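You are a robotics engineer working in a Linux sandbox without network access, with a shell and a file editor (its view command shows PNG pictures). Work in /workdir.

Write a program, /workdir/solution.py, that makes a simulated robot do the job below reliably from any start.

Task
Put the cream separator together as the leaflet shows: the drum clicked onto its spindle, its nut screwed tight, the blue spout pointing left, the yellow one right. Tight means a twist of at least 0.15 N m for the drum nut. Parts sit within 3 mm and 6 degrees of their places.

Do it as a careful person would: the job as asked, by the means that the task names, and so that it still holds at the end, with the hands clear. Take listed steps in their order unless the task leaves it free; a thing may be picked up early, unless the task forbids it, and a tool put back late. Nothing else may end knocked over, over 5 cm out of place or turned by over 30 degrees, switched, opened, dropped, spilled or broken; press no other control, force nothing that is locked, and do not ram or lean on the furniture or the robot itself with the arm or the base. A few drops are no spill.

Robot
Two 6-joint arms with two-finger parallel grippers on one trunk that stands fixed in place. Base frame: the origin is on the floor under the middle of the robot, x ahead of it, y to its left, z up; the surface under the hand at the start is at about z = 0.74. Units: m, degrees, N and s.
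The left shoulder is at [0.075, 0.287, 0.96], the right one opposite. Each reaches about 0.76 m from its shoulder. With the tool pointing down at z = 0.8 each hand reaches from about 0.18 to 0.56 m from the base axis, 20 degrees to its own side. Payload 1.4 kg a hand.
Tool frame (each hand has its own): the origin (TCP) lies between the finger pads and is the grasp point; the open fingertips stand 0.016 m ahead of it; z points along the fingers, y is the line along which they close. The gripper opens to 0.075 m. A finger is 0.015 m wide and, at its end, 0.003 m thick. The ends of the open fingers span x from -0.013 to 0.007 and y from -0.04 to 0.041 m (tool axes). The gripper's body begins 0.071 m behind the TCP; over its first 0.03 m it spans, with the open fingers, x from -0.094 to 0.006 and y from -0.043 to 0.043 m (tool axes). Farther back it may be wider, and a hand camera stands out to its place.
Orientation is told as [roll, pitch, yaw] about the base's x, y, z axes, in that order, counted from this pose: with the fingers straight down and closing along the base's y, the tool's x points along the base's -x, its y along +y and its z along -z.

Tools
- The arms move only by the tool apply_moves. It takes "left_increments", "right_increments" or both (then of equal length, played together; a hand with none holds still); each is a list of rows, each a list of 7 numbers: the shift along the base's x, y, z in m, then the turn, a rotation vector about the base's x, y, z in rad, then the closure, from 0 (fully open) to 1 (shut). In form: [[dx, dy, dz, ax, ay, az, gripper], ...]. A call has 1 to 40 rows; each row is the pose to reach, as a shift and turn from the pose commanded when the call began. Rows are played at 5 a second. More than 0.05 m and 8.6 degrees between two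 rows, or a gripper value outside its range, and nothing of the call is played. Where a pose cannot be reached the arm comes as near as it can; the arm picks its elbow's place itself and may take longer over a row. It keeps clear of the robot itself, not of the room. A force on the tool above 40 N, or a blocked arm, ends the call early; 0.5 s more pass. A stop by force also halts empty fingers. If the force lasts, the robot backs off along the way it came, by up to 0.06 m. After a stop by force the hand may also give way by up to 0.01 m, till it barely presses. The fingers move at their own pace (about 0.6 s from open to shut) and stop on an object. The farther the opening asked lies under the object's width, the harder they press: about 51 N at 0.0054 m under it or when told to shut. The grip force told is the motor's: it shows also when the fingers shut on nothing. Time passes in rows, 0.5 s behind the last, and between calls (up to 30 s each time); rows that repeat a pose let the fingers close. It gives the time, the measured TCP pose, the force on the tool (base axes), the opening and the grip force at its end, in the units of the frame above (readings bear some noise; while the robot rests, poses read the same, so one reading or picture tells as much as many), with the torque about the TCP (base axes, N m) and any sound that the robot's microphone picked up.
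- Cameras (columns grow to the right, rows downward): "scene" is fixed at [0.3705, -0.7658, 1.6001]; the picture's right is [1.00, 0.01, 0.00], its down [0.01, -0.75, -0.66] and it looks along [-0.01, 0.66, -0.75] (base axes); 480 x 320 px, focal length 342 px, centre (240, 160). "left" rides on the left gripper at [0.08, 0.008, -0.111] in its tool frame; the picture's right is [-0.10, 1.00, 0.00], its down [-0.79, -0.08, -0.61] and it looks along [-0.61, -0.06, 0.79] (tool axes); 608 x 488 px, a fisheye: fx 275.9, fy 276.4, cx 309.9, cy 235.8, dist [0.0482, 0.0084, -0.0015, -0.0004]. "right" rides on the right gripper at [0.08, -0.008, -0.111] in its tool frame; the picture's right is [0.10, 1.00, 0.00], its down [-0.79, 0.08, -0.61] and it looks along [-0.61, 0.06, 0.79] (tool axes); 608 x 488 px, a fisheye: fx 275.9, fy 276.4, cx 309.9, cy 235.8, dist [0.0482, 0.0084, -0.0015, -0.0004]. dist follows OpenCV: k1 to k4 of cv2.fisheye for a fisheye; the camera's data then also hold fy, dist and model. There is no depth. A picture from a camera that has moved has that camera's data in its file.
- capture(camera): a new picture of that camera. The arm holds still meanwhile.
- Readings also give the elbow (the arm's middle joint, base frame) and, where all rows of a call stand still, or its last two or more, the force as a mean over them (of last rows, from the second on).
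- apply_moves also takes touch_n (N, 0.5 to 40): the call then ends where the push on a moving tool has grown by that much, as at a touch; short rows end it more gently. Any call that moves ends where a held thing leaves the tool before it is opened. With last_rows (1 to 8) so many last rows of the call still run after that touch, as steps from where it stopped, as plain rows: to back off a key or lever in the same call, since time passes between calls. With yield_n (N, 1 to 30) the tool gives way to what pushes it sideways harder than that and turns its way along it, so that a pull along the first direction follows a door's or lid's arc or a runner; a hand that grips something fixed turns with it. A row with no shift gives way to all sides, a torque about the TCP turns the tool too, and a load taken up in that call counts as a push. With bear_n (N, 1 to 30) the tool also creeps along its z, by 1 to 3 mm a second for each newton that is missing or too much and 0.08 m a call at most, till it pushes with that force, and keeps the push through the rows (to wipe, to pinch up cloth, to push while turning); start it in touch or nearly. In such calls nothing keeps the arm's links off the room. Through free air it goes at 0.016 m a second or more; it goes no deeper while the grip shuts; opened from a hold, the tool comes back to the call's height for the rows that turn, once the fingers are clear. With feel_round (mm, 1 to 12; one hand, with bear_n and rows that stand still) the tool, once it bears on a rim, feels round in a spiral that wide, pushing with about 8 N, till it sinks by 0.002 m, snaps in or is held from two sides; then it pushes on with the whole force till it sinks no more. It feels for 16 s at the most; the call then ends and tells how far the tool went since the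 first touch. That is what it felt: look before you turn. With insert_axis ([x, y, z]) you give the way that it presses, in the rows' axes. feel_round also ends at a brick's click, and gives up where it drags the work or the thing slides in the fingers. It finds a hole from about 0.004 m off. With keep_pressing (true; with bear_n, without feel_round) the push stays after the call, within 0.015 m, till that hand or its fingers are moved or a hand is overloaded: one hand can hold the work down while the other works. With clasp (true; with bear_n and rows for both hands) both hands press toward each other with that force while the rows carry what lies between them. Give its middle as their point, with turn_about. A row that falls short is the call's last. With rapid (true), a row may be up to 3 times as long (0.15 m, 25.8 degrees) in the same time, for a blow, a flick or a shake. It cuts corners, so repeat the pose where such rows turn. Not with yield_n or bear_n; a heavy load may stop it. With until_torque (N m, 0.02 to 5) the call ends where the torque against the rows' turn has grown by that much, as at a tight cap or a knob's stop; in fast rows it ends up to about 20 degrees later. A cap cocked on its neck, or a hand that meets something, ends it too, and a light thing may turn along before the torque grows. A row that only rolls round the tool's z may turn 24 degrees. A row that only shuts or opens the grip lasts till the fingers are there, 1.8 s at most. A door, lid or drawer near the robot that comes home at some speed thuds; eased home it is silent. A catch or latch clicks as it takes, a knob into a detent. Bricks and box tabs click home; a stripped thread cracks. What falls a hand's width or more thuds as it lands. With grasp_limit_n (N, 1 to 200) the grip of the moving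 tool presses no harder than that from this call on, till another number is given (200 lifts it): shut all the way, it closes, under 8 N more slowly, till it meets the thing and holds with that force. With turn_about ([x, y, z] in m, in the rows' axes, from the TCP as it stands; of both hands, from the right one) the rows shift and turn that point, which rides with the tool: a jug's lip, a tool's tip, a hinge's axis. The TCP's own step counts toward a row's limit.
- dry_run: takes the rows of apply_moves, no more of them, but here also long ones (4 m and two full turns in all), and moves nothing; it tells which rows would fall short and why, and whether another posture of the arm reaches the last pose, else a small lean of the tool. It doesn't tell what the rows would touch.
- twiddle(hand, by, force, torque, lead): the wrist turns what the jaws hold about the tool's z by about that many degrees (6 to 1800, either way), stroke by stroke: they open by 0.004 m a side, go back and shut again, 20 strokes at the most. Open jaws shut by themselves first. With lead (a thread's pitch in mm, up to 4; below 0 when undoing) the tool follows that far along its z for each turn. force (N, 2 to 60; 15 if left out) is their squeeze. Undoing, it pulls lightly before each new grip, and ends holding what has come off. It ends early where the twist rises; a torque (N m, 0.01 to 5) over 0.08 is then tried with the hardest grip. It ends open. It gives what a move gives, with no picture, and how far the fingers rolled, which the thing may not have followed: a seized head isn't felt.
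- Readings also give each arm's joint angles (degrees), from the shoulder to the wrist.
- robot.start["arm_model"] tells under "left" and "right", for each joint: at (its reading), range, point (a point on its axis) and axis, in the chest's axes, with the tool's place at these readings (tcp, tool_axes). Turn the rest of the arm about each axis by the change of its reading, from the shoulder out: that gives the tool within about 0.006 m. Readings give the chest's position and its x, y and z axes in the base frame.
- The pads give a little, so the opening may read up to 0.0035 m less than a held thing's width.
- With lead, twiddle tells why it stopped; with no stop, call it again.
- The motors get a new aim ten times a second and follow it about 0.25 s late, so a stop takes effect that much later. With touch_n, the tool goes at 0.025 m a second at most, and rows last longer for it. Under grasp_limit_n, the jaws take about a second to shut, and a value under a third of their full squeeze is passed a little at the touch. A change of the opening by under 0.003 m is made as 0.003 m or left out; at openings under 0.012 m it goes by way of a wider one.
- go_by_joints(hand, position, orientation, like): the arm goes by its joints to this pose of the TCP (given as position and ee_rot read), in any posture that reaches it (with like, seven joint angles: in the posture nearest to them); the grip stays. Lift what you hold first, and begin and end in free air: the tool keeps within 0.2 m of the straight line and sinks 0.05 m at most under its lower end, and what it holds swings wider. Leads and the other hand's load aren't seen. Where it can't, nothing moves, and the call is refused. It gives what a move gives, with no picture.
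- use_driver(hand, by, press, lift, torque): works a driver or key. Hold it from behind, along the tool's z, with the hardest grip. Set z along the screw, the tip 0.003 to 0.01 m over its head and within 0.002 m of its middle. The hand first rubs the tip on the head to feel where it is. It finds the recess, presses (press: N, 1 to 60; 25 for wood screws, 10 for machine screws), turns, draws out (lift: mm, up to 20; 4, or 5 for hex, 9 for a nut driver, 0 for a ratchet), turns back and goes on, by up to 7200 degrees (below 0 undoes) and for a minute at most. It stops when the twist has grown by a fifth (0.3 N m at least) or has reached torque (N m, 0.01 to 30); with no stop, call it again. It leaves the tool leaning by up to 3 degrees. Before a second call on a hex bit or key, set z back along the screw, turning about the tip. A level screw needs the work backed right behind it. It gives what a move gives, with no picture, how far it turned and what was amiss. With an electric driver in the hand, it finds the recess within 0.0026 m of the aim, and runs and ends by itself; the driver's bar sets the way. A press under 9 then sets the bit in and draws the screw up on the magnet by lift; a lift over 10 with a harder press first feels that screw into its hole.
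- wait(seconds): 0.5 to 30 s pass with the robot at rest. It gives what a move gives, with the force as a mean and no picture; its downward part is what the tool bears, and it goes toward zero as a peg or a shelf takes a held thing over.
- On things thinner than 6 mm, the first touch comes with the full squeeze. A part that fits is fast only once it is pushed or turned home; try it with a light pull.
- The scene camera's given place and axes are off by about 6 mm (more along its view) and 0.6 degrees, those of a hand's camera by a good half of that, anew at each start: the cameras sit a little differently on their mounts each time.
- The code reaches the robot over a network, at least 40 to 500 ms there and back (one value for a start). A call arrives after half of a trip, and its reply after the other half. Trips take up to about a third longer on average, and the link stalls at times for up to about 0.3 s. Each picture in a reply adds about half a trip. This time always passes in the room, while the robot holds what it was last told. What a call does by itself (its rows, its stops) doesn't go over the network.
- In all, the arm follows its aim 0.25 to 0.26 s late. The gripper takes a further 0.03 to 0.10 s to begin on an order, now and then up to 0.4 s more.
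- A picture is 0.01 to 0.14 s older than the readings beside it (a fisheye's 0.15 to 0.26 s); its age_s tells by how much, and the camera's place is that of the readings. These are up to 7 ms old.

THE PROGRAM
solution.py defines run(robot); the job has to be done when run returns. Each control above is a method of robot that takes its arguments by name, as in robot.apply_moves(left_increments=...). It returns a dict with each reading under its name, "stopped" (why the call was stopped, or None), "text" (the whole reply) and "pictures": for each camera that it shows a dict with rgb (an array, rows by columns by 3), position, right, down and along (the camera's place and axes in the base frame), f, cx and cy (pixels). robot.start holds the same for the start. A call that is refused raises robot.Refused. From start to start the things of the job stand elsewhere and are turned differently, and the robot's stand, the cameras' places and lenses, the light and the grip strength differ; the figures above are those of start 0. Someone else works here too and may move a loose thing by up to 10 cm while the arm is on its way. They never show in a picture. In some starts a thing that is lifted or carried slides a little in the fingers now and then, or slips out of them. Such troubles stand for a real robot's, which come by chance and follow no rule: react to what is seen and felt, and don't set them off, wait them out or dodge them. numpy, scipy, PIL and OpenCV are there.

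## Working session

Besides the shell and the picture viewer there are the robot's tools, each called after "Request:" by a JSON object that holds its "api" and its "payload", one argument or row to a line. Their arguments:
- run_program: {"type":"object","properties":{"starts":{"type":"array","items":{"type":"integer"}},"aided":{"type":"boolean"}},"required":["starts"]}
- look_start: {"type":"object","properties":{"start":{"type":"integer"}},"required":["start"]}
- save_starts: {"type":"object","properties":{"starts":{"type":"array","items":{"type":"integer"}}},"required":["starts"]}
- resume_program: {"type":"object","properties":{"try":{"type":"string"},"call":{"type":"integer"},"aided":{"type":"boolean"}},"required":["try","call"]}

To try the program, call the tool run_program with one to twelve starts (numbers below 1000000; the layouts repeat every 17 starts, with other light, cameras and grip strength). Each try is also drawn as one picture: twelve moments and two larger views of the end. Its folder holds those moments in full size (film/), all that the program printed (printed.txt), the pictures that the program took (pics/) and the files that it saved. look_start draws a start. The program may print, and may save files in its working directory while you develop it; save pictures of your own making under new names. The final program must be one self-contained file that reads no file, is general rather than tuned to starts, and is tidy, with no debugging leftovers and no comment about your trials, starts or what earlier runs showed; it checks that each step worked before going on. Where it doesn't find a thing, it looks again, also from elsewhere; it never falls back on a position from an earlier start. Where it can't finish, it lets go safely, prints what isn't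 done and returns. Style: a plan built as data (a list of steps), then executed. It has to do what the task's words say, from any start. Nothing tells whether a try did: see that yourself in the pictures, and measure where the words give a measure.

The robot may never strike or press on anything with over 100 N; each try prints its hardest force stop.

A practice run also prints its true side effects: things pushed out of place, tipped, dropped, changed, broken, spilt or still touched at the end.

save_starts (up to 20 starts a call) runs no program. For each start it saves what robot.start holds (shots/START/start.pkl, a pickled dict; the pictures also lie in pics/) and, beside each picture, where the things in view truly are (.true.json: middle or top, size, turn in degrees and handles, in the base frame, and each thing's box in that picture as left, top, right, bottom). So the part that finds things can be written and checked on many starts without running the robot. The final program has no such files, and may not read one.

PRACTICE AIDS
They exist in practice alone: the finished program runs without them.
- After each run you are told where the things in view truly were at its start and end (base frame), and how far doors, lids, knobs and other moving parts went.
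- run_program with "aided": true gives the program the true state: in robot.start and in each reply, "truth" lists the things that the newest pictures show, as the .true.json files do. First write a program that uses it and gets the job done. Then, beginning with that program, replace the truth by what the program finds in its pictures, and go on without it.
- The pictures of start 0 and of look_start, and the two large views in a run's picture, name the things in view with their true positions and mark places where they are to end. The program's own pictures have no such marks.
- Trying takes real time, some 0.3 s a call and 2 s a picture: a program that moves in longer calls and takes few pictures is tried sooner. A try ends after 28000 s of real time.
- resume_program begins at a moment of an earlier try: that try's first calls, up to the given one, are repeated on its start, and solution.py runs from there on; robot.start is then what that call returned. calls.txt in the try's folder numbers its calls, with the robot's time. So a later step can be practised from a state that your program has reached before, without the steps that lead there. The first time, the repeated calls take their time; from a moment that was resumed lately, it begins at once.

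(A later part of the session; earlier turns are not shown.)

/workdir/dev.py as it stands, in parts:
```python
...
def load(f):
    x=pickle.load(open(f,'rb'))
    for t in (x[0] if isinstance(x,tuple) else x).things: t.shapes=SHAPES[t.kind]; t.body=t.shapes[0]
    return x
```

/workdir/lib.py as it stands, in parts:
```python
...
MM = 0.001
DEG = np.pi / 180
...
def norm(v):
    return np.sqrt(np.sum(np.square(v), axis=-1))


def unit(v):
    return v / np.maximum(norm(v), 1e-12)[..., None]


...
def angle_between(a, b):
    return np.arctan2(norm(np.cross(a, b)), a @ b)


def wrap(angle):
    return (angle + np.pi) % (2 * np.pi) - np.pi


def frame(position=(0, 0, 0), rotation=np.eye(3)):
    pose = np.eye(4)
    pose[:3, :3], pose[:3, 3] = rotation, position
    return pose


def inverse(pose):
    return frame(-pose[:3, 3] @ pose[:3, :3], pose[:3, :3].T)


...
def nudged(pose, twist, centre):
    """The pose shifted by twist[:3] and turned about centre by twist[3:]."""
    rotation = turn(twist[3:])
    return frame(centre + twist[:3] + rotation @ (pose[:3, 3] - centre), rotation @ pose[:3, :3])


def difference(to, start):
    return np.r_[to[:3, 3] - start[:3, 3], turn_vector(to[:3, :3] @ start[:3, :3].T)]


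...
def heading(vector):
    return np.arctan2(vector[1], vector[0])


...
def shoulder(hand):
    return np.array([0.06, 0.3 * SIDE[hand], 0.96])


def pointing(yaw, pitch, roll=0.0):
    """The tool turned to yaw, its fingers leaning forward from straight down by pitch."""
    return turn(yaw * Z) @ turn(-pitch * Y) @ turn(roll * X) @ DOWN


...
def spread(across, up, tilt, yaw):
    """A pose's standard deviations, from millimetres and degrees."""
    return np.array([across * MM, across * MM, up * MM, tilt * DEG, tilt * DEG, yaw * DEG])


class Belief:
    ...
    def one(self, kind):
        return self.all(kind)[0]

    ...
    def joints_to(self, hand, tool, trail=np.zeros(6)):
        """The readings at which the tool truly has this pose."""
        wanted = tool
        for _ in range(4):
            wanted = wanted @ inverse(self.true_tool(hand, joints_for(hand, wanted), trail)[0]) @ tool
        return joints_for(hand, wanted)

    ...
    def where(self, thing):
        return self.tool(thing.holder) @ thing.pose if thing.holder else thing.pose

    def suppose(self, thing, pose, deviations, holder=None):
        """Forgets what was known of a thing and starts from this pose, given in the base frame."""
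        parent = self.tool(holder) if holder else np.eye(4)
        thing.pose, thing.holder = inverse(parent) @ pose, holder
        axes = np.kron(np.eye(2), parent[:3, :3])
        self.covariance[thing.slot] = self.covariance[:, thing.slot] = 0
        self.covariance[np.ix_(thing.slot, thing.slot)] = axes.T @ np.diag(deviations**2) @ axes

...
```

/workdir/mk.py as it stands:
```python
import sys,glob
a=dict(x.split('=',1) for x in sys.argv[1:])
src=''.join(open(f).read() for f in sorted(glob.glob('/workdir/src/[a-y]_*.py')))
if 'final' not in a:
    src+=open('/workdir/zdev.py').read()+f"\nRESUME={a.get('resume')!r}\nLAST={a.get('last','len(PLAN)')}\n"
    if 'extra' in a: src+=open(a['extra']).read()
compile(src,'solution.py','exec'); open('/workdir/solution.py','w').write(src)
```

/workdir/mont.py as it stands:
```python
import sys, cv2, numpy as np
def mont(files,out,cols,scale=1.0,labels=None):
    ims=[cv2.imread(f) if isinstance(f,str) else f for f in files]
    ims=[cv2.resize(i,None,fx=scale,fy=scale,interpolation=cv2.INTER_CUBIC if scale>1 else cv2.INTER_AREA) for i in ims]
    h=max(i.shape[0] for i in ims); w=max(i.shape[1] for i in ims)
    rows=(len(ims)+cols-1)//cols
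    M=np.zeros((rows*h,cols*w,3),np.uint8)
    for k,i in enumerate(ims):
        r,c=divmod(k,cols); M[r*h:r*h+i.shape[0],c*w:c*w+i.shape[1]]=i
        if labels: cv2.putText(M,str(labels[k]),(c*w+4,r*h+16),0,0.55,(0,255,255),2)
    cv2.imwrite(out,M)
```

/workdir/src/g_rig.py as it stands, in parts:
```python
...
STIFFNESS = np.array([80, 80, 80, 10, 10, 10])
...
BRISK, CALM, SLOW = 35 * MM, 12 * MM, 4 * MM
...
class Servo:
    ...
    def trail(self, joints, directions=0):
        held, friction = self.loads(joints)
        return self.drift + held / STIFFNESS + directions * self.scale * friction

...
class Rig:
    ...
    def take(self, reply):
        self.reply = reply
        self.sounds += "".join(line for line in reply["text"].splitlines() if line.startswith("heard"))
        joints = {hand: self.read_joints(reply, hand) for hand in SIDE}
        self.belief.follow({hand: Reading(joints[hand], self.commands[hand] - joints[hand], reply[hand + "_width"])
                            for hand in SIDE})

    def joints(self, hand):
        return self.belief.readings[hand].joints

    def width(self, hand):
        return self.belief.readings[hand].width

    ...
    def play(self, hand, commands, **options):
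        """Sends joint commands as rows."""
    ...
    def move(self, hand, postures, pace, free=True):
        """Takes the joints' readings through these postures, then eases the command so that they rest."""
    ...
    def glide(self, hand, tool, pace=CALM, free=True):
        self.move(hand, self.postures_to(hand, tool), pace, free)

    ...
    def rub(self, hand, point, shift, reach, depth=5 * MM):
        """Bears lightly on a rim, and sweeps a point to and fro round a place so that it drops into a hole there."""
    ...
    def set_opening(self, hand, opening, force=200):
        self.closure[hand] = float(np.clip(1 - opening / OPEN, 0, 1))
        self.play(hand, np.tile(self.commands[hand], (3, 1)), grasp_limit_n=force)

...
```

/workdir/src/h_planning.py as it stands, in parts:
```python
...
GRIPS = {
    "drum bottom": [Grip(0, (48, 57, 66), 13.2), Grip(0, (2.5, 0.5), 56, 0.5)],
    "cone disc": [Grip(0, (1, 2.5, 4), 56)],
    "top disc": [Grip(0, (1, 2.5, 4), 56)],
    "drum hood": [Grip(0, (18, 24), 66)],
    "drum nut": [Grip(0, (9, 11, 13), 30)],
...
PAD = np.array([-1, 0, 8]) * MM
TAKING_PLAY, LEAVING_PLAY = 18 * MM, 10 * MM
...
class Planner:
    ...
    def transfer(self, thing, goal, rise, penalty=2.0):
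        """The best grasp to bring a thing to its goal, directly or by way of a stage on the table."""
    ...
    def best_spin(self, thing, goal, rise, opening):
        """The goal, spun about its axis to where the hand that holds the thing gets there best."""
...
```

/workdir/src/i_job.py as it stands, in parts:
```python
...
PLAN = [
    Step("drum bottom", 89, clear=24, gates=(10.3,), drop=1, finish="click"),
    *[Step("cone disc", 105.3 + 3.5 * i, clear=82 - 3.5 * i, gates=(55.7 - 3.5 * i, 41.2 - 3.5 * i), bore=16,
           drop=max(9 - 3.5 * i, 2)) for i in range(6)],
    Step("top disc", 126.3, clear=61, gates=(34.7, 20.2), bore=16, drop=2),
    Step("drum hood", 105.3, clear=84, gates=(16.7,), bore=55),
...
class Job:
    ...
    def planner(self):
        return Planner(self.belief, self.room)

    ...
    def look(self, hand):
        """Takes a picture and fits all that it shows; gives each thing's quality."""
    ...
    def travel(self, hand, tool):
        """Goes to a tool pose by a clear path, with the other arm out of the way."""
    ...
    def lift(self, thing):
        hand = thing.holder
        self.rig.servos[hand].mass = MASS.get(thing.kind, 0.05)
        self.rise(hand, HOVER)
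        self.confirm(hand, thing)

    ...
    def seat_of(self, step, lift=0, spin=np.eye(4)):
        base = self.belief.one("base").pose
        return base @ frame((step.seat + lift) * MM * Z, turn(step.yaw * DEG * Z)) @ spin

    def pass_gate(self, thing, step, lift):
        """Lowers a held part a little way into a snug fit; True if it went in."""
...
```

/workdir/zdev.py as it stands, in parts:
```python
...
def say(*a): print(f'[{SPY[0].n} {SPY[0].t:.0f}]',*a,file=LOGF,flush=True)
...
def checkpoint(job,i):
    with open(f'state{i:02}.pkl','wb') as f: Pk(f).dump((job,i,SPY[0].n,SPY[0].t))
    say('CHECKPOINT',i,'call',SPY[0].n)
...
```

```bash
cd /workdir; cut -c1-130 runs/023_start6/trace.txt | head -70
```

```text
[37 97] CHECKPOINT 0 call 37
[37 97] TAKE drum bottom left cost0.0 w13.2 tilt10 h56 [314.5 -82.4 796. ] [56.4 50.6 73.4 46.  89.3 -3.4] 
[41 108] look l base.77 bott.62 | bott [ -84.6 -107.2    0.2] tilt[0.  0.1] yaw1
[43 112] look l base.73 bott.57 | bott [ -84.7 -107.1    0.2] tilt[0.  0.1] yaw1
[45 117]   grip 0->12.9 52.9N
[47 120] look l base.76 bott.72 | bott [ -84.5 -107.7   47. ] tilt[0.4 0.6] yaw2
[49 125]   move 35.0 err [-2.7 -1.5 -0.5] [ -3.4  -1.9 112.3] tilt[ 0.2 -0.1] yaw15 F [-2.6  2.  -3. ]
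[50 125] look l base.75 bott.71 | bott [ -3.5  -2.2 112.5] tilt[ 0.1 -0.3] yaw14
[51 128]   move 12.0 err [-1.4  0.4 -2.1] [ -2.1   0.6 104.6] tilt[ 0.5 -0.4] yaw15 F [-1.7  0.9 -2.6]
[52 128] look l base.74 bott.70 | bott [ -2.5   0.5 105. ] tilt[ 0.7 -0.5] yaw15
[53 131]   move 4.0 err [-1.2  0.7  0.4] [ -0.2  -0.1 105.4] tilt[ 0.2 -0.4] yaw15 F [ 1.3 -0.8 -0.6]
[54 132]   move 4.0 err [-0.4  1.   0. ] [  0.9   0.4 105.4] tilt[ 0.  -0.5] yaw15 F [-0.9  1.3 -2.5]
[55 134]   move 4.0 err [-0.7  0.6  0. ] [  0.3  -0.3 105.4] tilt[ 0.1 -0.4] yaw15 F [ 0.8 -0.6 -2. ]
[56 136]   move 4.0 err [ 0.9 -1.3  2.8] [-1.2  0.4 95.2] tilt[ 1.  -1.2] yaw15 F [-0.3  0.1 -2.3]
[57 139]   move 12.0 err [-0.2  0.3  2.7] [-0.4  0.4 91.4] tilt[-0.1 -0.3] yaw15 F [ 3.8 -2.1  0. ]
[58 142]   FORCE [-0.2  0.6 16.9]
[60 147] NOTE heard: snap
[60 147]   FORCE [-1.4  0.9 27.1]
[64 153] look l base.74 bott.59 floa.44 | bott [-0.3  0.3 90.2] tilt[0.  0.4] yaw15
[64 153] CHECKPOINT 1 call 64
[64 153] TAKE cone disc right cost0.4 w56 tilt20 h11 [ 317.5 -208.7  773.1] [ 18.2  14.1 142.5   5.4  81.4 -25.4] 
[70 174] look r base.70 disc.63 | disc [ -77.3 -228.6   21.8] tilt[-0.1  0.1] yaw1
[72 177] look r base.73 disc.66 | disc [ -77.3 -228.6   21.8] tilt[-0.2  0.1] yaw2
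[74 182]   grip 0->53.8 52.9N
[76 185] look r base.67 disc.60 | disc [ -79.3 -228.4   69.5] tilt[ 0.2 -0.4] yaw2
[78 192]   move 35.0 err [-0.9  0.7  0.3] [ -0.8   1.1 188.1] tilt[ 0.  -0.1] yaw0 F [-1.5 -2.3 -1.8]
[79 192] look r base.76 disc.68 | disc [  0.4   1.  188.2] tilt[-0.3 -0. ] yaw0
[80 195]   move 12.0 err [-0.2  1.3 -0. ] [ -0.8   1.5 168.9] tilt[-0.1 -0.1] yaw0 F [0.9 1.1 0.4]
[81 195] look r base.74 disc.67 | disc [ -0.5   1.3 168.7] tilt[-0.1 -0.1] yaw0
[82 198]   move 4.0 err [-0.8  0.7  0. ] [ -0.2   1.  168.8] tilt[-0.1  0. ] yaw0 F [-1.  -0.8 -0.6]
[83 200]   move 4.0 err [ 0.4 -0.2  0.1] [  1.2  -0.2 168.9] tilt[-0.4  0.3] yaw-0 F [ 0.1  0.1 -0.8]
[84 201]   move 4.0 err [ 0.4 -0.2  0.1] [  0.9   0.2 169. ] tilt[-0.3  0.2] yaw-0 F [-0.7 -1.3 -1.2]
[85 204]   move 4.0 err [ 0.2 -0.5  0.4] [ -0.2  -1.7 154.6] tilt[0.9 1.5] yaw-0 F [-1.3 -0.4 -0.8]
[86 206]   move 4.0 err [0.2 0.2 0.4] [  0.3   0.7 155.2] tilt[0.7 1. ] yaw0 F [ 1.  -0.8 -0.1]
[87 208]   move 4.0 err [-0.1  0.8  0.5] [ -1.5  -0.1 140. ] tilt[2.  2.2] yaw0 F [-1.8 -2.4 -1.1]
[88 211]   move 12.0 err [ 0.   0.8 -1.2] [ -0.2   0.8 111.8] tilt[0.2 0.1] yaw-0 F [2.  2.4 0.6]
[91 216] look r base.73 disc.63 | disc [  0.1   1.3 106.7] tilt[-0.9 -1.1] yaw-0
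[91 216] CHECKPOINT 2 call 91
[91 216] TAKE cone disc right cost0.6 w56 tilt20 h11 [ 303.  -296.4  773.3] [ -2.7  14.5 140.7  25.7  70.2 -93.3] 
[95 225] look r base.69 disc.63 | disc [ -92.6 -315.7   21.8] tilt[-0.3  0.1] yaw2
[97 229] look r base.82 disc.64 | disc [ -92.6 -315.7   21.8] tilt[-0.3  0.1] yaw2
[99 234]   grip 0->53.8 53.2N
[101 237] look r base.74 disc.62 | disc [ -90.8 -315.6   71.7] tilt[-0.5  0.2] yaw2
[103 244]   move 35.0 err [ 0.9 -2.3 -0.1] [  1.6  -3.1 188.1] tilt[0.1 0.2] yaw-45 F [-1.7 -1.1 -1.9]
[104 244] look r base.75 disc.68 | disc [  1.7  -3.2 188.3] tilt[-0.4 -0.1] yaw-45
[105 247]   move 12.0 err [ 1.1  1.7 -0.4] [  1.3   1.4 168.4] tilt[-0.2 -0.1] yaw-45 F [1.6 1.5 1.3]
[106 247] look r base.74 disc.64 | disc [  1.8   0.9 168.4] tilt[-0.3 -0.1] yaw-45
[107 249]   move 4.0 err [0.9 0.9 0.3] [  1.3   1.4 168.4] tilt[-0.  -0.2] yaw-45 F [-0.6 -2.4 -0.7]
[108 251]   move 4.0 err [0.8 1.  0.2] [  1.1   1.5 168.4] tilt[-0.  -0.2] yaw-45 F [-1.8 -1.3 -1.5]
[109 253]   move 4.0 err [ 0.4 -0.5  0.2] [  1.   -0.3 168.4] tilt[-0.   0.2] yaw-45 F [-1.1 -0.8 -1. ]
[110 255]   move 4.0 err [-0.   0.1  1.1] [ -0.5  -1.1 155.3] tilt[1.2 1.2] yaw-45 F [-3.  -3.  -2.1]
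[111 257]   move 4.0 err [1.4 1.5 0.7] [  1.7   1.9 155.9] tilt[0.7 0.6] yaw-45 F [ 0.2 -0.4  0. ]
[112 259]   move 4.0 err [-0.6 -0.2  0. ] [ -0.2   0.3 155.8] tilt[1. 1.] yaw-45 F [ 0.8 -0.1 -0.4]
[113 262]   move 4.0 err [1.1 0.5 1. ] [ -0.6  -1.1 140.6] tilt[2.3 2.1] yaw-45 F [-0.8 -0.9 -0.6]
[114 264]   move 12.0 err [-0.   0.6  2.8] [  0.    0.7 116.2] tilt[-0.2 -0.1] yaw-45 F [1.4 0.6 1.3]
[117 269] look r base.73 disc.38 disc.59 | disc [  0.8   1.2 109.5] tilt[-1.2 -1.4] yaw-45
[117 269] CHECKPOINT 3 call 117
[117 269] TAKE cone disc right cost0.4 w56 tilt20 h11 [ 403.  -224.6  772.9] [ 12.3  26.2 124.1   9.6  89.2  -2.7] 
[121 278] look r base.71 disc.32 disc.27 disc.67 | disc [   9.7 -243.9   21.7] tilt[-0.2  0. ] yaw2
[123 282] look r base.67 bott.50 disc.47 disc.36 disc.62 | disc [   9.7 -243.9   21.7] tilt[-0.3  0. ] yaw2
[125 287]   grip 0->54.6 53.2N
[127 290] look r base.70 disc.47 disc.33 disc.64 | disc [   9.3 -244.3   70.8] tilt[-0.3  0.1] yaw1
[129 297]   move 35.0 err [-1.6 -2.2 -4.4] [ -1.1  -3.3 183.1] tilt[0.5 0.6] yaw30 F [-2.6 -3.5 -2.1]
[130 297] look r base.73 disc.19 disc.66 | disc [ -1.2  -2.7 183. ] tilt[0.5 0.6] yaw30
[131 300]   move 12.0 err [1.5 1.4 3.8] [  1.6   1.4 172.8] tilt[-0.5 -0.5] yaw30 F [-0.9 -0.8 -1. ]
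[132 300] look r base.74 disc.40 disc.66 | disc [  2.    1.1 172.4] tilt[-0.5 -0.5] yaw30
[133 302]   move 4.0 err [-0.3 -0.2 -0. ] [  0.2   0.5 172. ] tilt[-0.1 -0.3] yaw30 F [-0.1 -1.  -0.6]
[134 305]   move 4.0 err [0.2 0.  1. ] [ -1.   -1.1 155.3] tilt[1.4 1.1] yaw30 F [1.9 1.9 0.4]
[135 307]   move 4.0 err [0.9 0.7 0.7] [  1.2   1.1 156.2] tilt[0.9 0.6] yaw30 F [ 0.   0.4 -0.1]
[136 308]   move 4.0 err [0.3 1.  0.3] [  0.6   1.7 156.2] tilt[0.9 0.6] yaw30 F [1.6 1.  0.4]
```

```bash
cd /workdir; sed -n '71,$p' runs/023_start6/trace.txt | grep -v '  move' | cut -c1-150 | grep -E 'RUB|TAKE|CHECK|NOTE|FORCE|grip' ; tail -22 runs/023_start6/trace.txt | cut -c1-140;  python3 mk.py resume=023_start6/state09.pkl last=9 extra=x2.py
```

```text
[142 321] CHECKPOINT 4 call 142
[142 321] TAKE cone disc right cost0.4 w56 tilt20 h10 [ 286.4 -376.2  772.1] [-14.9  14.  141.7  24.6 109.9  90.3] 
[151 343]   grip 0->54.6 53.6N
[161 373]   RUB [ -1.8   0.6 153.6] tilt[1.4 0.6] yaw150
[168 386] CHECKPOINT 5 call 168
[168 386] TAKE cone disc right cost0.2 w56 tilt20 h10 [ 385.5 -310.7  771.6] [ -1.8  22.2 131.1   6.3  89.5  -2.2] 
[176 404]   grip 0->53.8 53.2N
[192 436] CHECKPOINT 6 call 192
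[192 436] TAKE cone disc right cost0.2 w56 tilt20 h10 [ 368.3 -396.   771.8] [-17.3  21.7 131.9   5.9  89.5  -1.6] 
[202 458]   grip 0->54.6 53.0N
[218 491] CHECKPOINT 7 call 218
[218 491] TAKE top disc right cost0.2 w56 tilt20 h10 [ 489.3 -240.9  771.4] [ 8.1 40.3 99.7 20.6 92.7  7.5] 
[228 513]   grip 0->53.8 52.1N
[243 542] CHECKPOINT 8 call 243
[243 542] TAKE drum hood right cost0.0 w66 tilt20 h25 [263.2 128.6 765.1] [64.7 48.5 86.  25.8 91.4  4.4] 
[253 563]   grip 0->64.4 52.5N
[267 591] CHECKPOINT 9 call 267
[236 529]   move 4.0 err [-0.3 -0.  -0.8] [ -1.3  -1.1 153.3] tilt[1.1 0.9] yaw45 F [-1.3 -1.3 -0.7]
[237 530]   move 4.0 err [ 0.6 -0.2  0.3] [  1.2  -0.1 153.9] tilt[0.8 0.6] yaw45 F [1.1 0.4 0.8]
[238 532]   move 4.0 err [0.2 0.3 0.1] [  0.4   0.9 154.1] tilt[0.9 0.5] yaw45 F [-1.3 -1.5 -0.8]
[239 535]   move 4.0 err [-0.   0.  -1.5] [ -1.   -0.9 138. ] tilt[2.2 1.8] yaw45 F [-1.8 -2.2 -1.4]
[240 537]   move 12.0 err [-0.5  0.   7. ] [ -0.2  -0.1 134.7] tilt[-0.1 -0.3] yaw45 F [1.6 1.2 2.1]
[243 542] look r base.74 disc.48 disc.30 disc.42 disc.35 disc.34 top.59 | top [  0.4   0.7 128.2] tilt[-0.5 -0.3] yaw45
[243 542] CHECKPOINT 8 call 243
[243 542] TAKE drum hood right cost0.0 w66 tilt20 h25 [263.2 128.6 765.1] [64.7 48.5 86.  25.8 91.4  4.4] 
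[247 551] look r base.72 hood.73 disc.49 disc.34 disc.19 | hood [-139.6  108.5    0.1] tilt[0.2 0.1] yaw2
[249 555] look r base.72 skim.43 hood.68 | hood [-139.8  108.5    0. ] tilt[0.2 0.1] yaw2
[253 563]   grip 0->64.4 52.5N
[255 566] look r base.75 hood.84 disc.41 disc.34 disc.34 | hood [-140.7  106.5   48.5] tilt[0.4 0.5] yaw2
[257 573]   move 35.0 err [-1.3  1.3 -0.3] [ -1.2   1.3 189. ] tilt[-0.1  0. ] yaw-15 F [-1.5 -2.6 -1.5]
[258 573] look r base.76 hood.77 disc.49 disc.24 disc.40 disc.43 disc.25 | hood [ -1.    1.7 189.1] tilt[-0.   0.1] yaw-15
[259 577]   move 12.0 err [-0.2  0.4 -0.5] [ -0.7   0.1 129.3] tilt[0.2 0.2] yaw-15 F [ 0.9  0.4 -0.8]
[260 577] look r base.74 hood.78 disc.47 disc.48 | hood [ -1.3   0.8 129.1] tilt[0.1 0.2] yaw-14
[261 579]   move 4.0 err [0.9 1.3 0.1] [  2.    1.2 129.3] tilt[-0.5  0. ] yaw-14 F [ 0.4  1.5 -0.3]
[262 581]   move 4.0 err [ 0.   0.  -0.1] [  0.7   0.2 129. ] tilt[-0.3  0.2] yaw-14 F [-1.1 -1.8 -1.1]
[263 583]   move 4.0 err [0.5 0.3 1.6] [ -0.5  -1.8 116.7] tilt[0.7 1.4] yaw-15 F [ 0.   0.4 -0.3]
[264 586]   move 12.0 err [0.4 0.2 1.7] [  0.2   0.1 105.8] tilt[0.1 0. ] yaw-15 F [1.4 1.7 0.3]
[267 591] look r base.75 hood.71 | hood [ -0.1   0.9 105.8] tilt[-0.1 -0.2] yaw-15
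[267 591] CHECKPOINT 9 call 267
```

View /workdir/runs/023_start6/film.png

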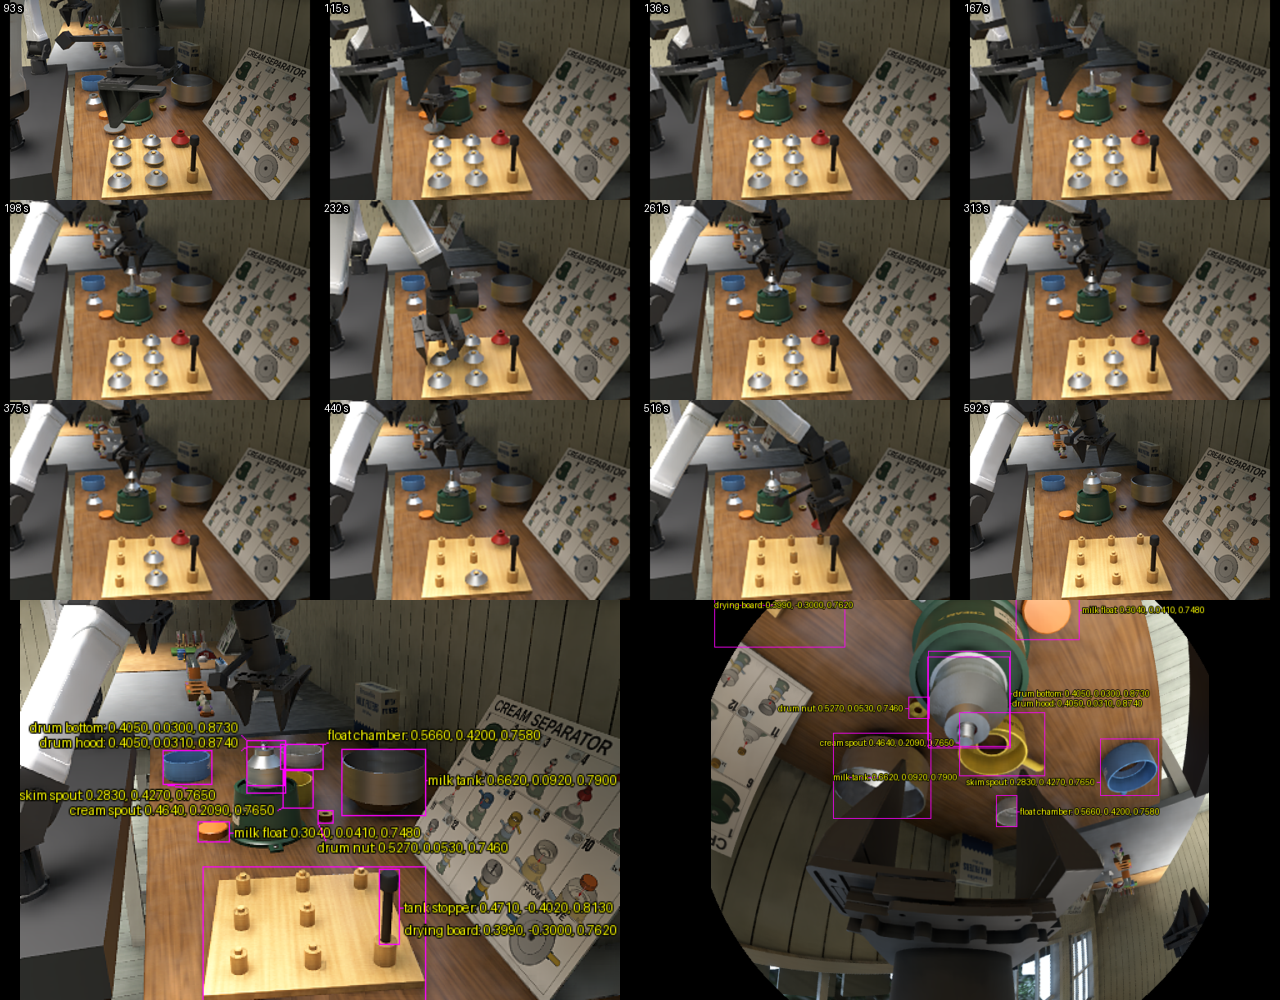

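```bash
cd /workdir; ls v | head -50; python3 - <<'EOF'
from dev import *
best=[]
for f in glob.glob('runs/023_start6/look*.pkl'):
    d=pickle.load(open(f,'rb')); o=d['pose'][:3,3]; t=np.array([0.72,-0.25,0.88]); a=t-o
    best.append((norm(a)+0.2*angle_between(a,d['pose'][:3,2]),f))
print(sorted(best)[:4])
EOF
```

```text
a.png
b.png
l002.png
l005.png
l007.png
l009.png
l012.png
l014.png
l016.png
[(np.float64(0.4441647051754041), 'runs/023_start6/look0222.pkl'), (np.float64(0.44943953225533284), 'runs/023_start6/look0230.pkl'), (np.float64(0.4706509682955786), 'runs/023_start6/look0224.pkl'), (np.float64(0.542049270059157), 'runs/023_start6/look0127.pkl')]
```

```bash
cd /workdir; python3 - <<'EOF'
from dev import *
d=pickle.load(open('runs/023_start6/look0222.pkl','rb')); im=cv2.imdecode(d['jpg'],1); o=d['pose'][:3,3]; R=d['pose'][:3,:3]
def proj(p):
    c=(p-o)@R; r=np.maximum(np.hypot(c[...,0],c[...,1]),1e-9); t=np.minimum(np.arctan2(r,c[...,2]),1.6); return c[...,:2]*(t*np.polyval(d['bend'],t*t)/r)[...,None]*d['focal']+d['centre']
a=unit(np.array([0.72,-0.2,0.86])-o); r=unit(np.cross(a,Z)); dn=np.cross(a,r); W=900; f=600
u,v=np.meshgrid(np.arange(W)-W/2,np.arange(W)-W/2); m=proj(o+(a+u[...,None]/f*r+v[...,None]/f*dn)).astype(np.float32)
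cv2.imwrite('v/a.png',cv2.remap(im,m[...,0],m[...,1],cv2.INTER_LANCZOS4))
EOF
cat > x2.py <<'EOF'
def extra(job):
    rig=job.rig; B=job.belief; step=PLAN[9]; thing=B.one('drum nut')
    grasp=job.planner.transfer(thing, job.seat_of(step, step.drop), (step.clear - step.drop) * MM)
    job.take(thing,grasp); job.lift(thing); hand=thing.holder
    low = job.seat_of(step, step.drop)
    spin = inverse(low) @ job.planner.best_spin(thing, low, (step.clear - step.drop) * MM, rig.width(hand) + LEAVING_PLAY)
    tool=lambda lift: job.seat_of(step, lift, spin) @ inverse(thing.pose)
    job.travel(hand,tool(step.clear)); job.look(hand)
    rig.glide(hand,tool(21)); job.look(hand)
    say('in',job.pass_gate(thing,step,13.7)); job.look(hand)
    P=lambda: B.where(thing)[:3,3]
    rig.rub(hand,P(),job.seat_of(step)[:3,3]-P(),2*MM); job.look(hand)
    checkpoint(job,20)
EOF
python3 mk.py resume=023_start6/state09.pkl last=9 extra=x2.py
```

```text
(no output)
```

View /workdir/v/a.png

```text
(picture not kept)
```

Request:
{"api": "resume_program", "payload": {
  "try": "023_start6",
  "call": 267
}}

```text
start 6: the program ran to its end; ended at 647 s after 23 calls; force stops 0; side effects: sep nut is still touched; picture: runs/024_start6/film.png
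truly, at the start (base frame, m): cone disc middle [0.328, -0.198, 0.771], turned -100.0 degrees; cone disc middle [0.313, -0.285, 0.771], turned -100.0 degrees; cone disc middle [0.297, -0.371, 0.771], turned -100.0 degrees; cone disc middle [0.414, -0.213, 0.771], turned -100.0 degrees; cone disc middle [0.399, -0.3, 0.771], turned -100.0 degrees; cone disc middle [0.384, -0.387, 0.771], turned -100.0 degrees; top disc middle [0.501, -0.229, 0.777], turned -100.0 degrees; drum hood middle [0.266, 0.139, 0.769], turned -64.0 degrees; skim spout middle [0.283, 0.427, 0.765], turned 80.0 degrees; cream spout middle [0.464, 0.209, 0.765], turned 105.0 degrees; float chamber middle [0.566, 0.42, 0.758], turned -70.0 degrees; milk float middle [0.304, 0.041, 0.748], turned 17.0 degrees; milk tank middle [0.662, 0.092, 0.79], turned -86.0 degrees; tank stopper middle [0.471, -0.402, 0.813], turned -100.0 degrees; drum bottom middle [0.321, -0.077, 0.784], turned -71.0 degrees; drum nut middle [0.527, 0.053, 0.746], turned -11.0 degrees
truly, at the end (base frame, m): drum hood middle [0.405, 0.031, 0.874], turned -81.0 degrees; skim spout middle [0.283, 0.427, 0.765], turned 80.0 degrees; cream spout middle [0.464, 0.209, 0.765], turned 105.0 degrees; float chamber middle [0.566, 0.42, 0.758], turned -70.0 degrees; milk float middle [0.304, 0.041, 0.748], turned 17.0 degrees; milk tank middle [0.662, 0.092, 0.79], turned -86.0 degrees; tank stopper middle [0.471, -0.402, 0.813], turned -100.0 degrees; drum bottom middle [0.405, 0.03, 0.873], turned -57.0 degrees; drum nut middle [0.405, 0.03, 0.92], turned 17.0 degrees; drying board middle [0.399, -0.3, 0.762], turned -100.0 degrees
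```

```bash
cd /workdir; cut -c1-150 runs/024_start6/trace.txt; head -3 runs/024_start6/calls.txt;  tail -3 runs/024_start6/calls.txt
```

```text
[267 591] CHECKPOINT 9 call 267
[267 591] TAKE drum nut left cost0.6 w30 tilt20 h20 [523.4  43.4 759.6] [ 27.9  63.5  57.8  43.9  76.  -45.7] 
[273 610] look l base.75 nut.71 | nut [122.   22.6  -0.4] tilt[-1.2  0. ] yaw1
[275 614] look l base.74 nut.70 | nut [121.9  22.6  -0.4] tilt[-1.   0.1] yaw1
[278 621]   grip 0->28.9 52.6N
[280 624] look l base.56 nut.80 | nut [119.1  22.6  45.2] tilt[1.2 0.7] yaw1
[282 629]   move 35.0 err [-0.6  0.7 -0.5] [  0.1   0.5 189.6] tilt[0.5 0.1] yaw30 F [-0.3  0.9 -1.1]
[283 629] look l base.77 nut.65 | nut [  0.5   0.8 189.6] tilt[0.2 0.2] yaw30
[284 632]   move 12.0 err [ 0.1 -1.6  2.3] [  0.   -1.8 186.6] tilt[-0.3  0. ] yaw30 F [-0.5  1.3 -0.7]
[285 632] look l base.75 nut.65 | nut [  0.   -1.4 186.5] tilt[-0.5 -0.1] yaw30
[286 634]   move 4.0 err [-0.3 -0.7  0.1] [  0.5  -0.8 186.6] tilt[-0.6 -0.2] yaw30 F [-1.5  0.8 -0.9]
[287 637]   move 4.0 err [ 1.1 -0.6  2.8] [  0.6  -0.4 173.1] tilt[ 0.7 -1.2] yaw30 F [-1.6  2.1 -0.6]
[287 637] in True
[288 637] look l base.75 nut.57 | nut [  0.7  -0.7 173. ] tilt[-0.1 -0.2] yaw30
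[289 646]   RUB [  0.5  -0.9 173. ] tilt[-0.1 -0.1] yaw30
[290 646] look l base.76 nut.61 | nut [  0.7  -0.8 173. ] tilt[-0.5  0.5] yaw30
[290 646] CHECKPOINT 20 call 290
1 0.9 s go_by_joints
2 2.0 s go_by_joints
3 7.5 s apply_moves
288 637.5 s capture
289 646.4 s apply_moves
290 646.7 s capture
```

```bash
cd /workdir; cat > x2.py <<'EOF'
def extra(job):
    rig=job.rig; B=job.belief; step=PLAN[9]; thing=B.one('drum nut'); hand=thing.holder; sv=rig.servos[hand]
    def about_axis(tool,angle,sink=0): return nudged(tool,np.r_[0,0,-sink,0,0,angle],job.seat_of(step)[:3,3])
    def stroke(angle,sink):
        t0=B.tool(hand); n=int(abs(angle)/(7*DEG))+1; z0=B.where(thing)[2,3]
        path=np.array([B.joints_to(hand,about_axis(t0,angle*s,0.002+sink*s)) for s in np.linspace(0,1,n+1)])
        d=np.sign(np.diff(path,axis=0)); c=np.array([q+sv.trail(q,w) for q,w in zip(path[1:],d)])
        rig.play(hand,np.vstack([c,c[-1],c[-1]]))
        lag=path[-1]-rig.joints(hand); rate=(path[-1]-path[-2])/(angle/n)
        say('STROKE',f'{angle/DEG:.0f}','dz',f'{(B.where(thing)[2,3]-z0)*1000:.1f}','lag',lag/DEG,'tau',np.round(STIFFNESS*lag*rate*-1000),'sum',f'{-np.sum(STIFFNESS*lag*rate):.2f}','lagz',f'{difference(about_axis(t0,angle),B.tool(hand))[5]/DEG:.1f}','T',rig.reply[hand+'_ft_torque'],'w',f'{rig.width(hand)*1000:.1f}',rig.reply[hand+'_grip_force'],'q',rig.joints(hand)/DEG)
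    stroke(-60*DEG,0.0003); job.look(hand)
    g=GRIPS['drum nut'][0]
    def tool_for(yaw):
        R=pointing(yaw,15*DEG); p=job.seat_of(step)[:3,3].copy(); p[2]=B.where(thing)[2,3]+13*MM
        return frame(p-R@PAD,R)
    yaw0=heading(job.seat_of(step)[:3,3]-shoulder(hand))
    for k in range(14):
        pose=B.where(thing); rig.set_opening(hand,0.044); B.suppose(thing,pose,spread(0.3,1,0.3,0.1))
        t0=B.tool(hand); y=wrap(heading(-t0[:3,0])-yaw0)
        rig.move(hand,[B.joints_to(hand,tool_for(yaw0+a)) for a in np.linspace(y,80*DEG,12)],BRISK)
        job.look(hand)
        say('  off',(B.tool(hand)-tool_for(yaw0+80*DEG))[:3,3]*1000)
        rig.set_opening(hand,0,12); B.suppose(thing,thing.pose,spread(1,1,1,1),hand)
        stroke(-160*DEG,0.0008)
        checkpoint(job,21+k)
EOF
python3 mk.py resume=024_start6/state20.pkl last=20 extra=x2.py
```

```text
(no output)
```

Request:
{"api": "resume_program", "payload": {
  "try": "024_start6",
  "call": 290
}}

```text
start 6: the program ran to its end; ended at 913 s after 72 calls; force stops 0; side effects: sep nut is still touched; picture: runs/025_start6/film.png
truly, at the start (base frame, m): cone disc middle [0.328, -0.198, 0.771], turned -100.0 degrees; cone disc middle [0.313, -0.285, 0.771], turned -100.0 degrees; cone disc middle [0.297, -0.371, 0.771], turned -100.0 degrees; cone disc middle [0.414, -0.213, 0.771], turned -100.0 degrees; cone disc middle [0.399, -0.3, 0.771], turned -100.0 degrees; cone disc middle [0.384, -0.387, 0.771], turned -100.0 degrees; top disc middle [0.501, -0.229, 0.777], turned -100.0 degrees; drum hood middle [0.266, 0.139, 0.769], turned -64.0 degrees; skim spout middle [0.283, 0.427, 0.765], turned 80.0 degrees; cream spout middle [0.464, 0.209, 0.765], turned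 105.0 degrees; float chamber middle [0.566, 0.42, 0.758], turned -70.0 degrees; milk float middle [0.304, 0.041, 0.748], turned 17.0 degrees; milk tank middle [0.662, 0.092, 0.79], turned -86.0 degrees; tank stopper middle [0.471, -0.402, 0.813], turned -100.0 degrees; drum bottom middle [0.321, -0.077, 0.784], turned -71.0 degrees; drum nut middle [0.527, 0.053, 0.746], turned -11.0 degrees
truly, at the end (base frame, m): drum hood middle [0.405, 0.031, 0.874], turned -81.0 degrees; skim spout middle [0.283, 0.427, 0.765], turned 80.0 degrees; cream spout middle [0.464, 0.209, 0.765], turned 105.0 degrees; float chamber middle [0.566, 0.42, 0.758], turned -70.0 degrees; milk float middle [0.304, 0.041, 0.748], turned 17.0 degrees; milk tank middle [0.662, 0.092, 0.79], turned -86.0 degrees; tank stopper middle [0.471, -0.402, 0.813], turned -100.0 degrees; drum bottom middle [0.405, 0.03, 0.873], turned -57.0 degrees; drum nut middle [0.405, 0.03, 0.91], turned 10.0 degrees; drying board middle [0.399, -0.3, 0.762], turned -100.0 degrees
```

```bash
cd /workdir; grep -v CHECK runs/025_start6/trace.txt | cut -c1-240
```

```text
[291 650] STROKE -60 dz -0.0 lag [-0.  -0.1  0.5 -0.3 -0.3 -1.2] tau [   2.  -15. -177.  -22.    8.  216.] sum 0.01 lagz -1.4 T [0.15, 0.44, 0.06] w 28.9 52.9 q [ 36.4  34.4  69.5  68.8  74.2 -64.9]
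[292 650] look l base.75 nut.66 | nut [ -0.1  -0.9 172.9] tilt[ 0.2 -0.2] yaw-29
[295 660] look l base.74 | base [0. 0. 0.] tilt[-0. -0.] yaw-0
[295 660]   off [ 0.8 -1.6  0.7]
[296 664]   grip 0->29.3 14.5N
[297 669] STROKE -160 dz -0.6 lag [ 0.   0.   0.3 -0.2 -0.3 -0.5] tau [ -0.   4. -91. -11.   3.  92.] sum -0.00 lagz -0.6 T [0.03, -0.04, 0.1] w 29.3 13.4 q [ 37.2  39.3  60.9  78.6  75.7 -78.5]
[300 679] look l base.73 | base [0. 0. 0.] tilt[-0. -0.] yaw-0
[300 679]   off [ 0.2 -0.8  0.9]
[301 682]   grip 0->29.3 13.7N
[302 688] STROKE -160 dz -0.9 lag [ 0.1  0.3 -0.2  0.2 -0.3 -0.4] tau [-0. 52. 54. 11.  4. 67.] sum 0.19 lagz -0.4 T [0.12, 0.06, 0.07] w 29.3 14.2 q [ 37.3  38.7  62.3  77.4  76.  -78.4]
[305 698] look l base.74 | base [0. 0. 0.] tilt[-0. -0.] yaw-0
[305 698]   off [ 0.5 -0.   0.4]
[306 701]   grip 0->28.9 12.7N
[307 707] STROKE -160 dz -0.9 lag [ 0.   0.2 -0.   0.1 -0.2 -0.5] tau [-0. 30.  7.  4.  2. 92.] sum 0.14 lagz -0.6 T [0.07, -0.01, 0.07] w 28.9 12.0 q [ 37.2  39.2  61.7  77.8  75.6 -78.3]
[310 716] look l base.73 | base [0. 0. 0.] tilt[-0. -0.] yaw-0
[310 716]   off [ 0.6 -1.3 -1. ]
[311 720]   grip 0->29.3 14.2N
[312 726] STROKE -160 dz -0.3 lag [-0.   0.5 -0.4  0.3 -0.1 -0.4] tau [ 0. 75. 97. 16.  1. 73.] sum 0.26 lagz -0.4 T [0.06, 0.04, 0.04] w 28.9 13.9 q [ 37.2  38.8  62.8  77.   75.7 -78.5]
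[315 735] look l base.73 | base [0. 0. 0.] tilt[-0.  0.] yaw-0
[315 735]   off [ 0.2 -0.4 -0. ]
[316 739]   grip 0->29.3 14.6N
[317 745] STROKE -160 dz -0.7 lag [ 0.1  0.9 -1.1  0.9 -0.2 -0.5] tau [ -0. 137. 298.  55.   2.  87.] sum 0.58 lagz -0.6 T [0.06, 0.06, 0.07] w 29.3 14.4 q [ 37.2  38.2  63.7  76.1  75.7 -78.3]
[320 754] look l base.74 | base [0. 0. 0.] tilt[-0.  0.] yaw-0
[320 754]   off [-1.3  0.9  1.3]
[321 758]   grip 0->28.9 13.1N
[322 763] STROKE -160 dz -1.0 lag [-0.3  0.3 -0.2  0.2 -0.4 -0.3] tau [-0. 46. 55.  9.  4. 63.] sum 0.18 lagz -0.2 T [0.0, -0.1, 0.12] w 28.9 12.1 q [ 37.6  39.4  61.7  77.9  76.  -78.5]
[325 773] look l base.73 | base [0. 0. 0.] tilt[-0.  0.] yaw-0
[325 773]   off [ 0.4  0.  -2.1]
[326 776]   grip 0->29.3 14.8N
[327 782] STROKE -160 dz -0.5 lag [ 0.1  0.6 -0.6  0.6  0.1 -0.3] tau [ -0.  91. 161.  36.  -1.  57.] sum 0.34 lagz -0.4 T [0.06, 0.07, 0.08] w 29.3 13.9 q [ 37.1  38.4  64.   75.8  75.3 -78.5]
[330 792] look l base.74 | base [0. 0. 0.] tilt[-0.  0.] yaw-0
[330 792]   off [-0.4  0.5  0.4]
[331 795]   grip 0->29.3 13.8N
[332 801] STROKE -160 dz -0.8 lag [-0.3  0.1  0.1 -0.1 -0.4 -0.4] tau [ -0.  23. -25.  -7.   4.  69.] sum 0.06 lagz -0.2 T [0.08, 0.02, 0.1] w 29.3 13.8 q [ 37.6  39.4  62.1  77.4  75.8 -78.4]
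[335 810] look l base.72 | base [0. 0. 0.] tilt[-0.  0.] yaw-0
[335 810]   off [ 0.2  0.4 -2. ]
[336 814]   grip 0->28.9 13.4N
[337 820] STROKE -160 dz -0.5 lag [-0.   0.2  0.1 -0.1 -0.2 -0.2] tau [  0.  27. -27.  -7.   2.  39.] sum 0.03 lagz -0.2 T [0.13, 0.06, 0.06] w 28.9 12.7 q [ 37.3  39.   63.3  76.4  75.7 -78.6]
[340 829] look l base.72 | base [0. 0. 0.] tilt[-0.  0.] yaw-0
[340 829]   off [-0.1 -1.1  1.6]
[341 832]   grip 0->29.3 14.0N
[342 838] STROKE -160 dz -0.7 lag [ 0.3  0.2  0.1 -0.1 -0.  -0.1] tau [ -1.  25. -33.  -7.   0.  19.] sum 0.00 lagz -0.4 T [0.0, -0.04, 0.11] w 28.9 13.5 q [ 37.1  38.9  63.1  76.6  75.6 -78.8]
[345 848] look l base.73 | base [0. 0. 0.] tilt[-0.  0.] yaw-0
[345 848]   off [0.1 0.5 0.5]
[346 851]   grip 0->29.3 14.3N
[347 857] STROKE -160 dz -1.2 lag [ 0.1  0.4 -0.4  0.3 -0.2 -0.4] tau [ -0.  58. 108.  19.   2.  66.] sum 0.25 lagz -0.5 T [0.08, 0.05, 0.08] w 29.3 14.7 q [ 37.3  38.9  63.6  76.   75.9 -78.4]
[350 866] look l base.74 | base [0. 0. 0.] tilt[-0.  0.] yaw-0
[350 866]   off [0.1 0.5 0.4]
[351 870]   grip 0->28.9 13.6N
[352 875] STROKE -160 dz -0.9 lag [-0.2  0.7 -0.9  0.7 -0.3 -0.7] tau [ -0.  99. 213.  39.   3. 126.] sum 0.48 lagz -0.6 T [0.09, 0.05, 0.06] w 28.9 12.7 q [ 37.7  38.9  64.   75.6  75.9 -77.9]
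[355 885] look l base.73 | base [0. 0. 0.] tilt[-0. -0.] yaw-0
[355 885]   off [ 0.2 -0.2 -1.9]
[356 888]   grip 0->28.9 14.0N
[357 894] STROKE -160 dz -1.2 lag [ 0.1  0.5 -0.5  0.4 -0.2 -0.5] tau [ -0.  75. 138.  26.   2.  89.] sum 0.33 lagz -0.6 T [0.1, 0.07, 0.07] w 28.9 13.2 q [ 37.2  38.8  64.6  75.1  75.6 -78.3]
[360 904] look l base.73 | base [0. 0. 0.] tilt[-0. -0.] yaw-0
[360 904]   off [-0.5 -0.2  0.1]
[361 907]   grip 0->29.3 14.3N
[362 913] STROKE -160 dz -1.2 lag [ 0.  -0.2  0.6 -0.4  0.4 -0.7] tau [  -0.  -30. -156.  -23.   -4.  131.] sum -0.08 lagz -0.8 T [-0.04, -0.05, 0.11] w 29.3 11.4 q [ 37.2  39.7  62.9  76.5  75.3 -78.3]
```

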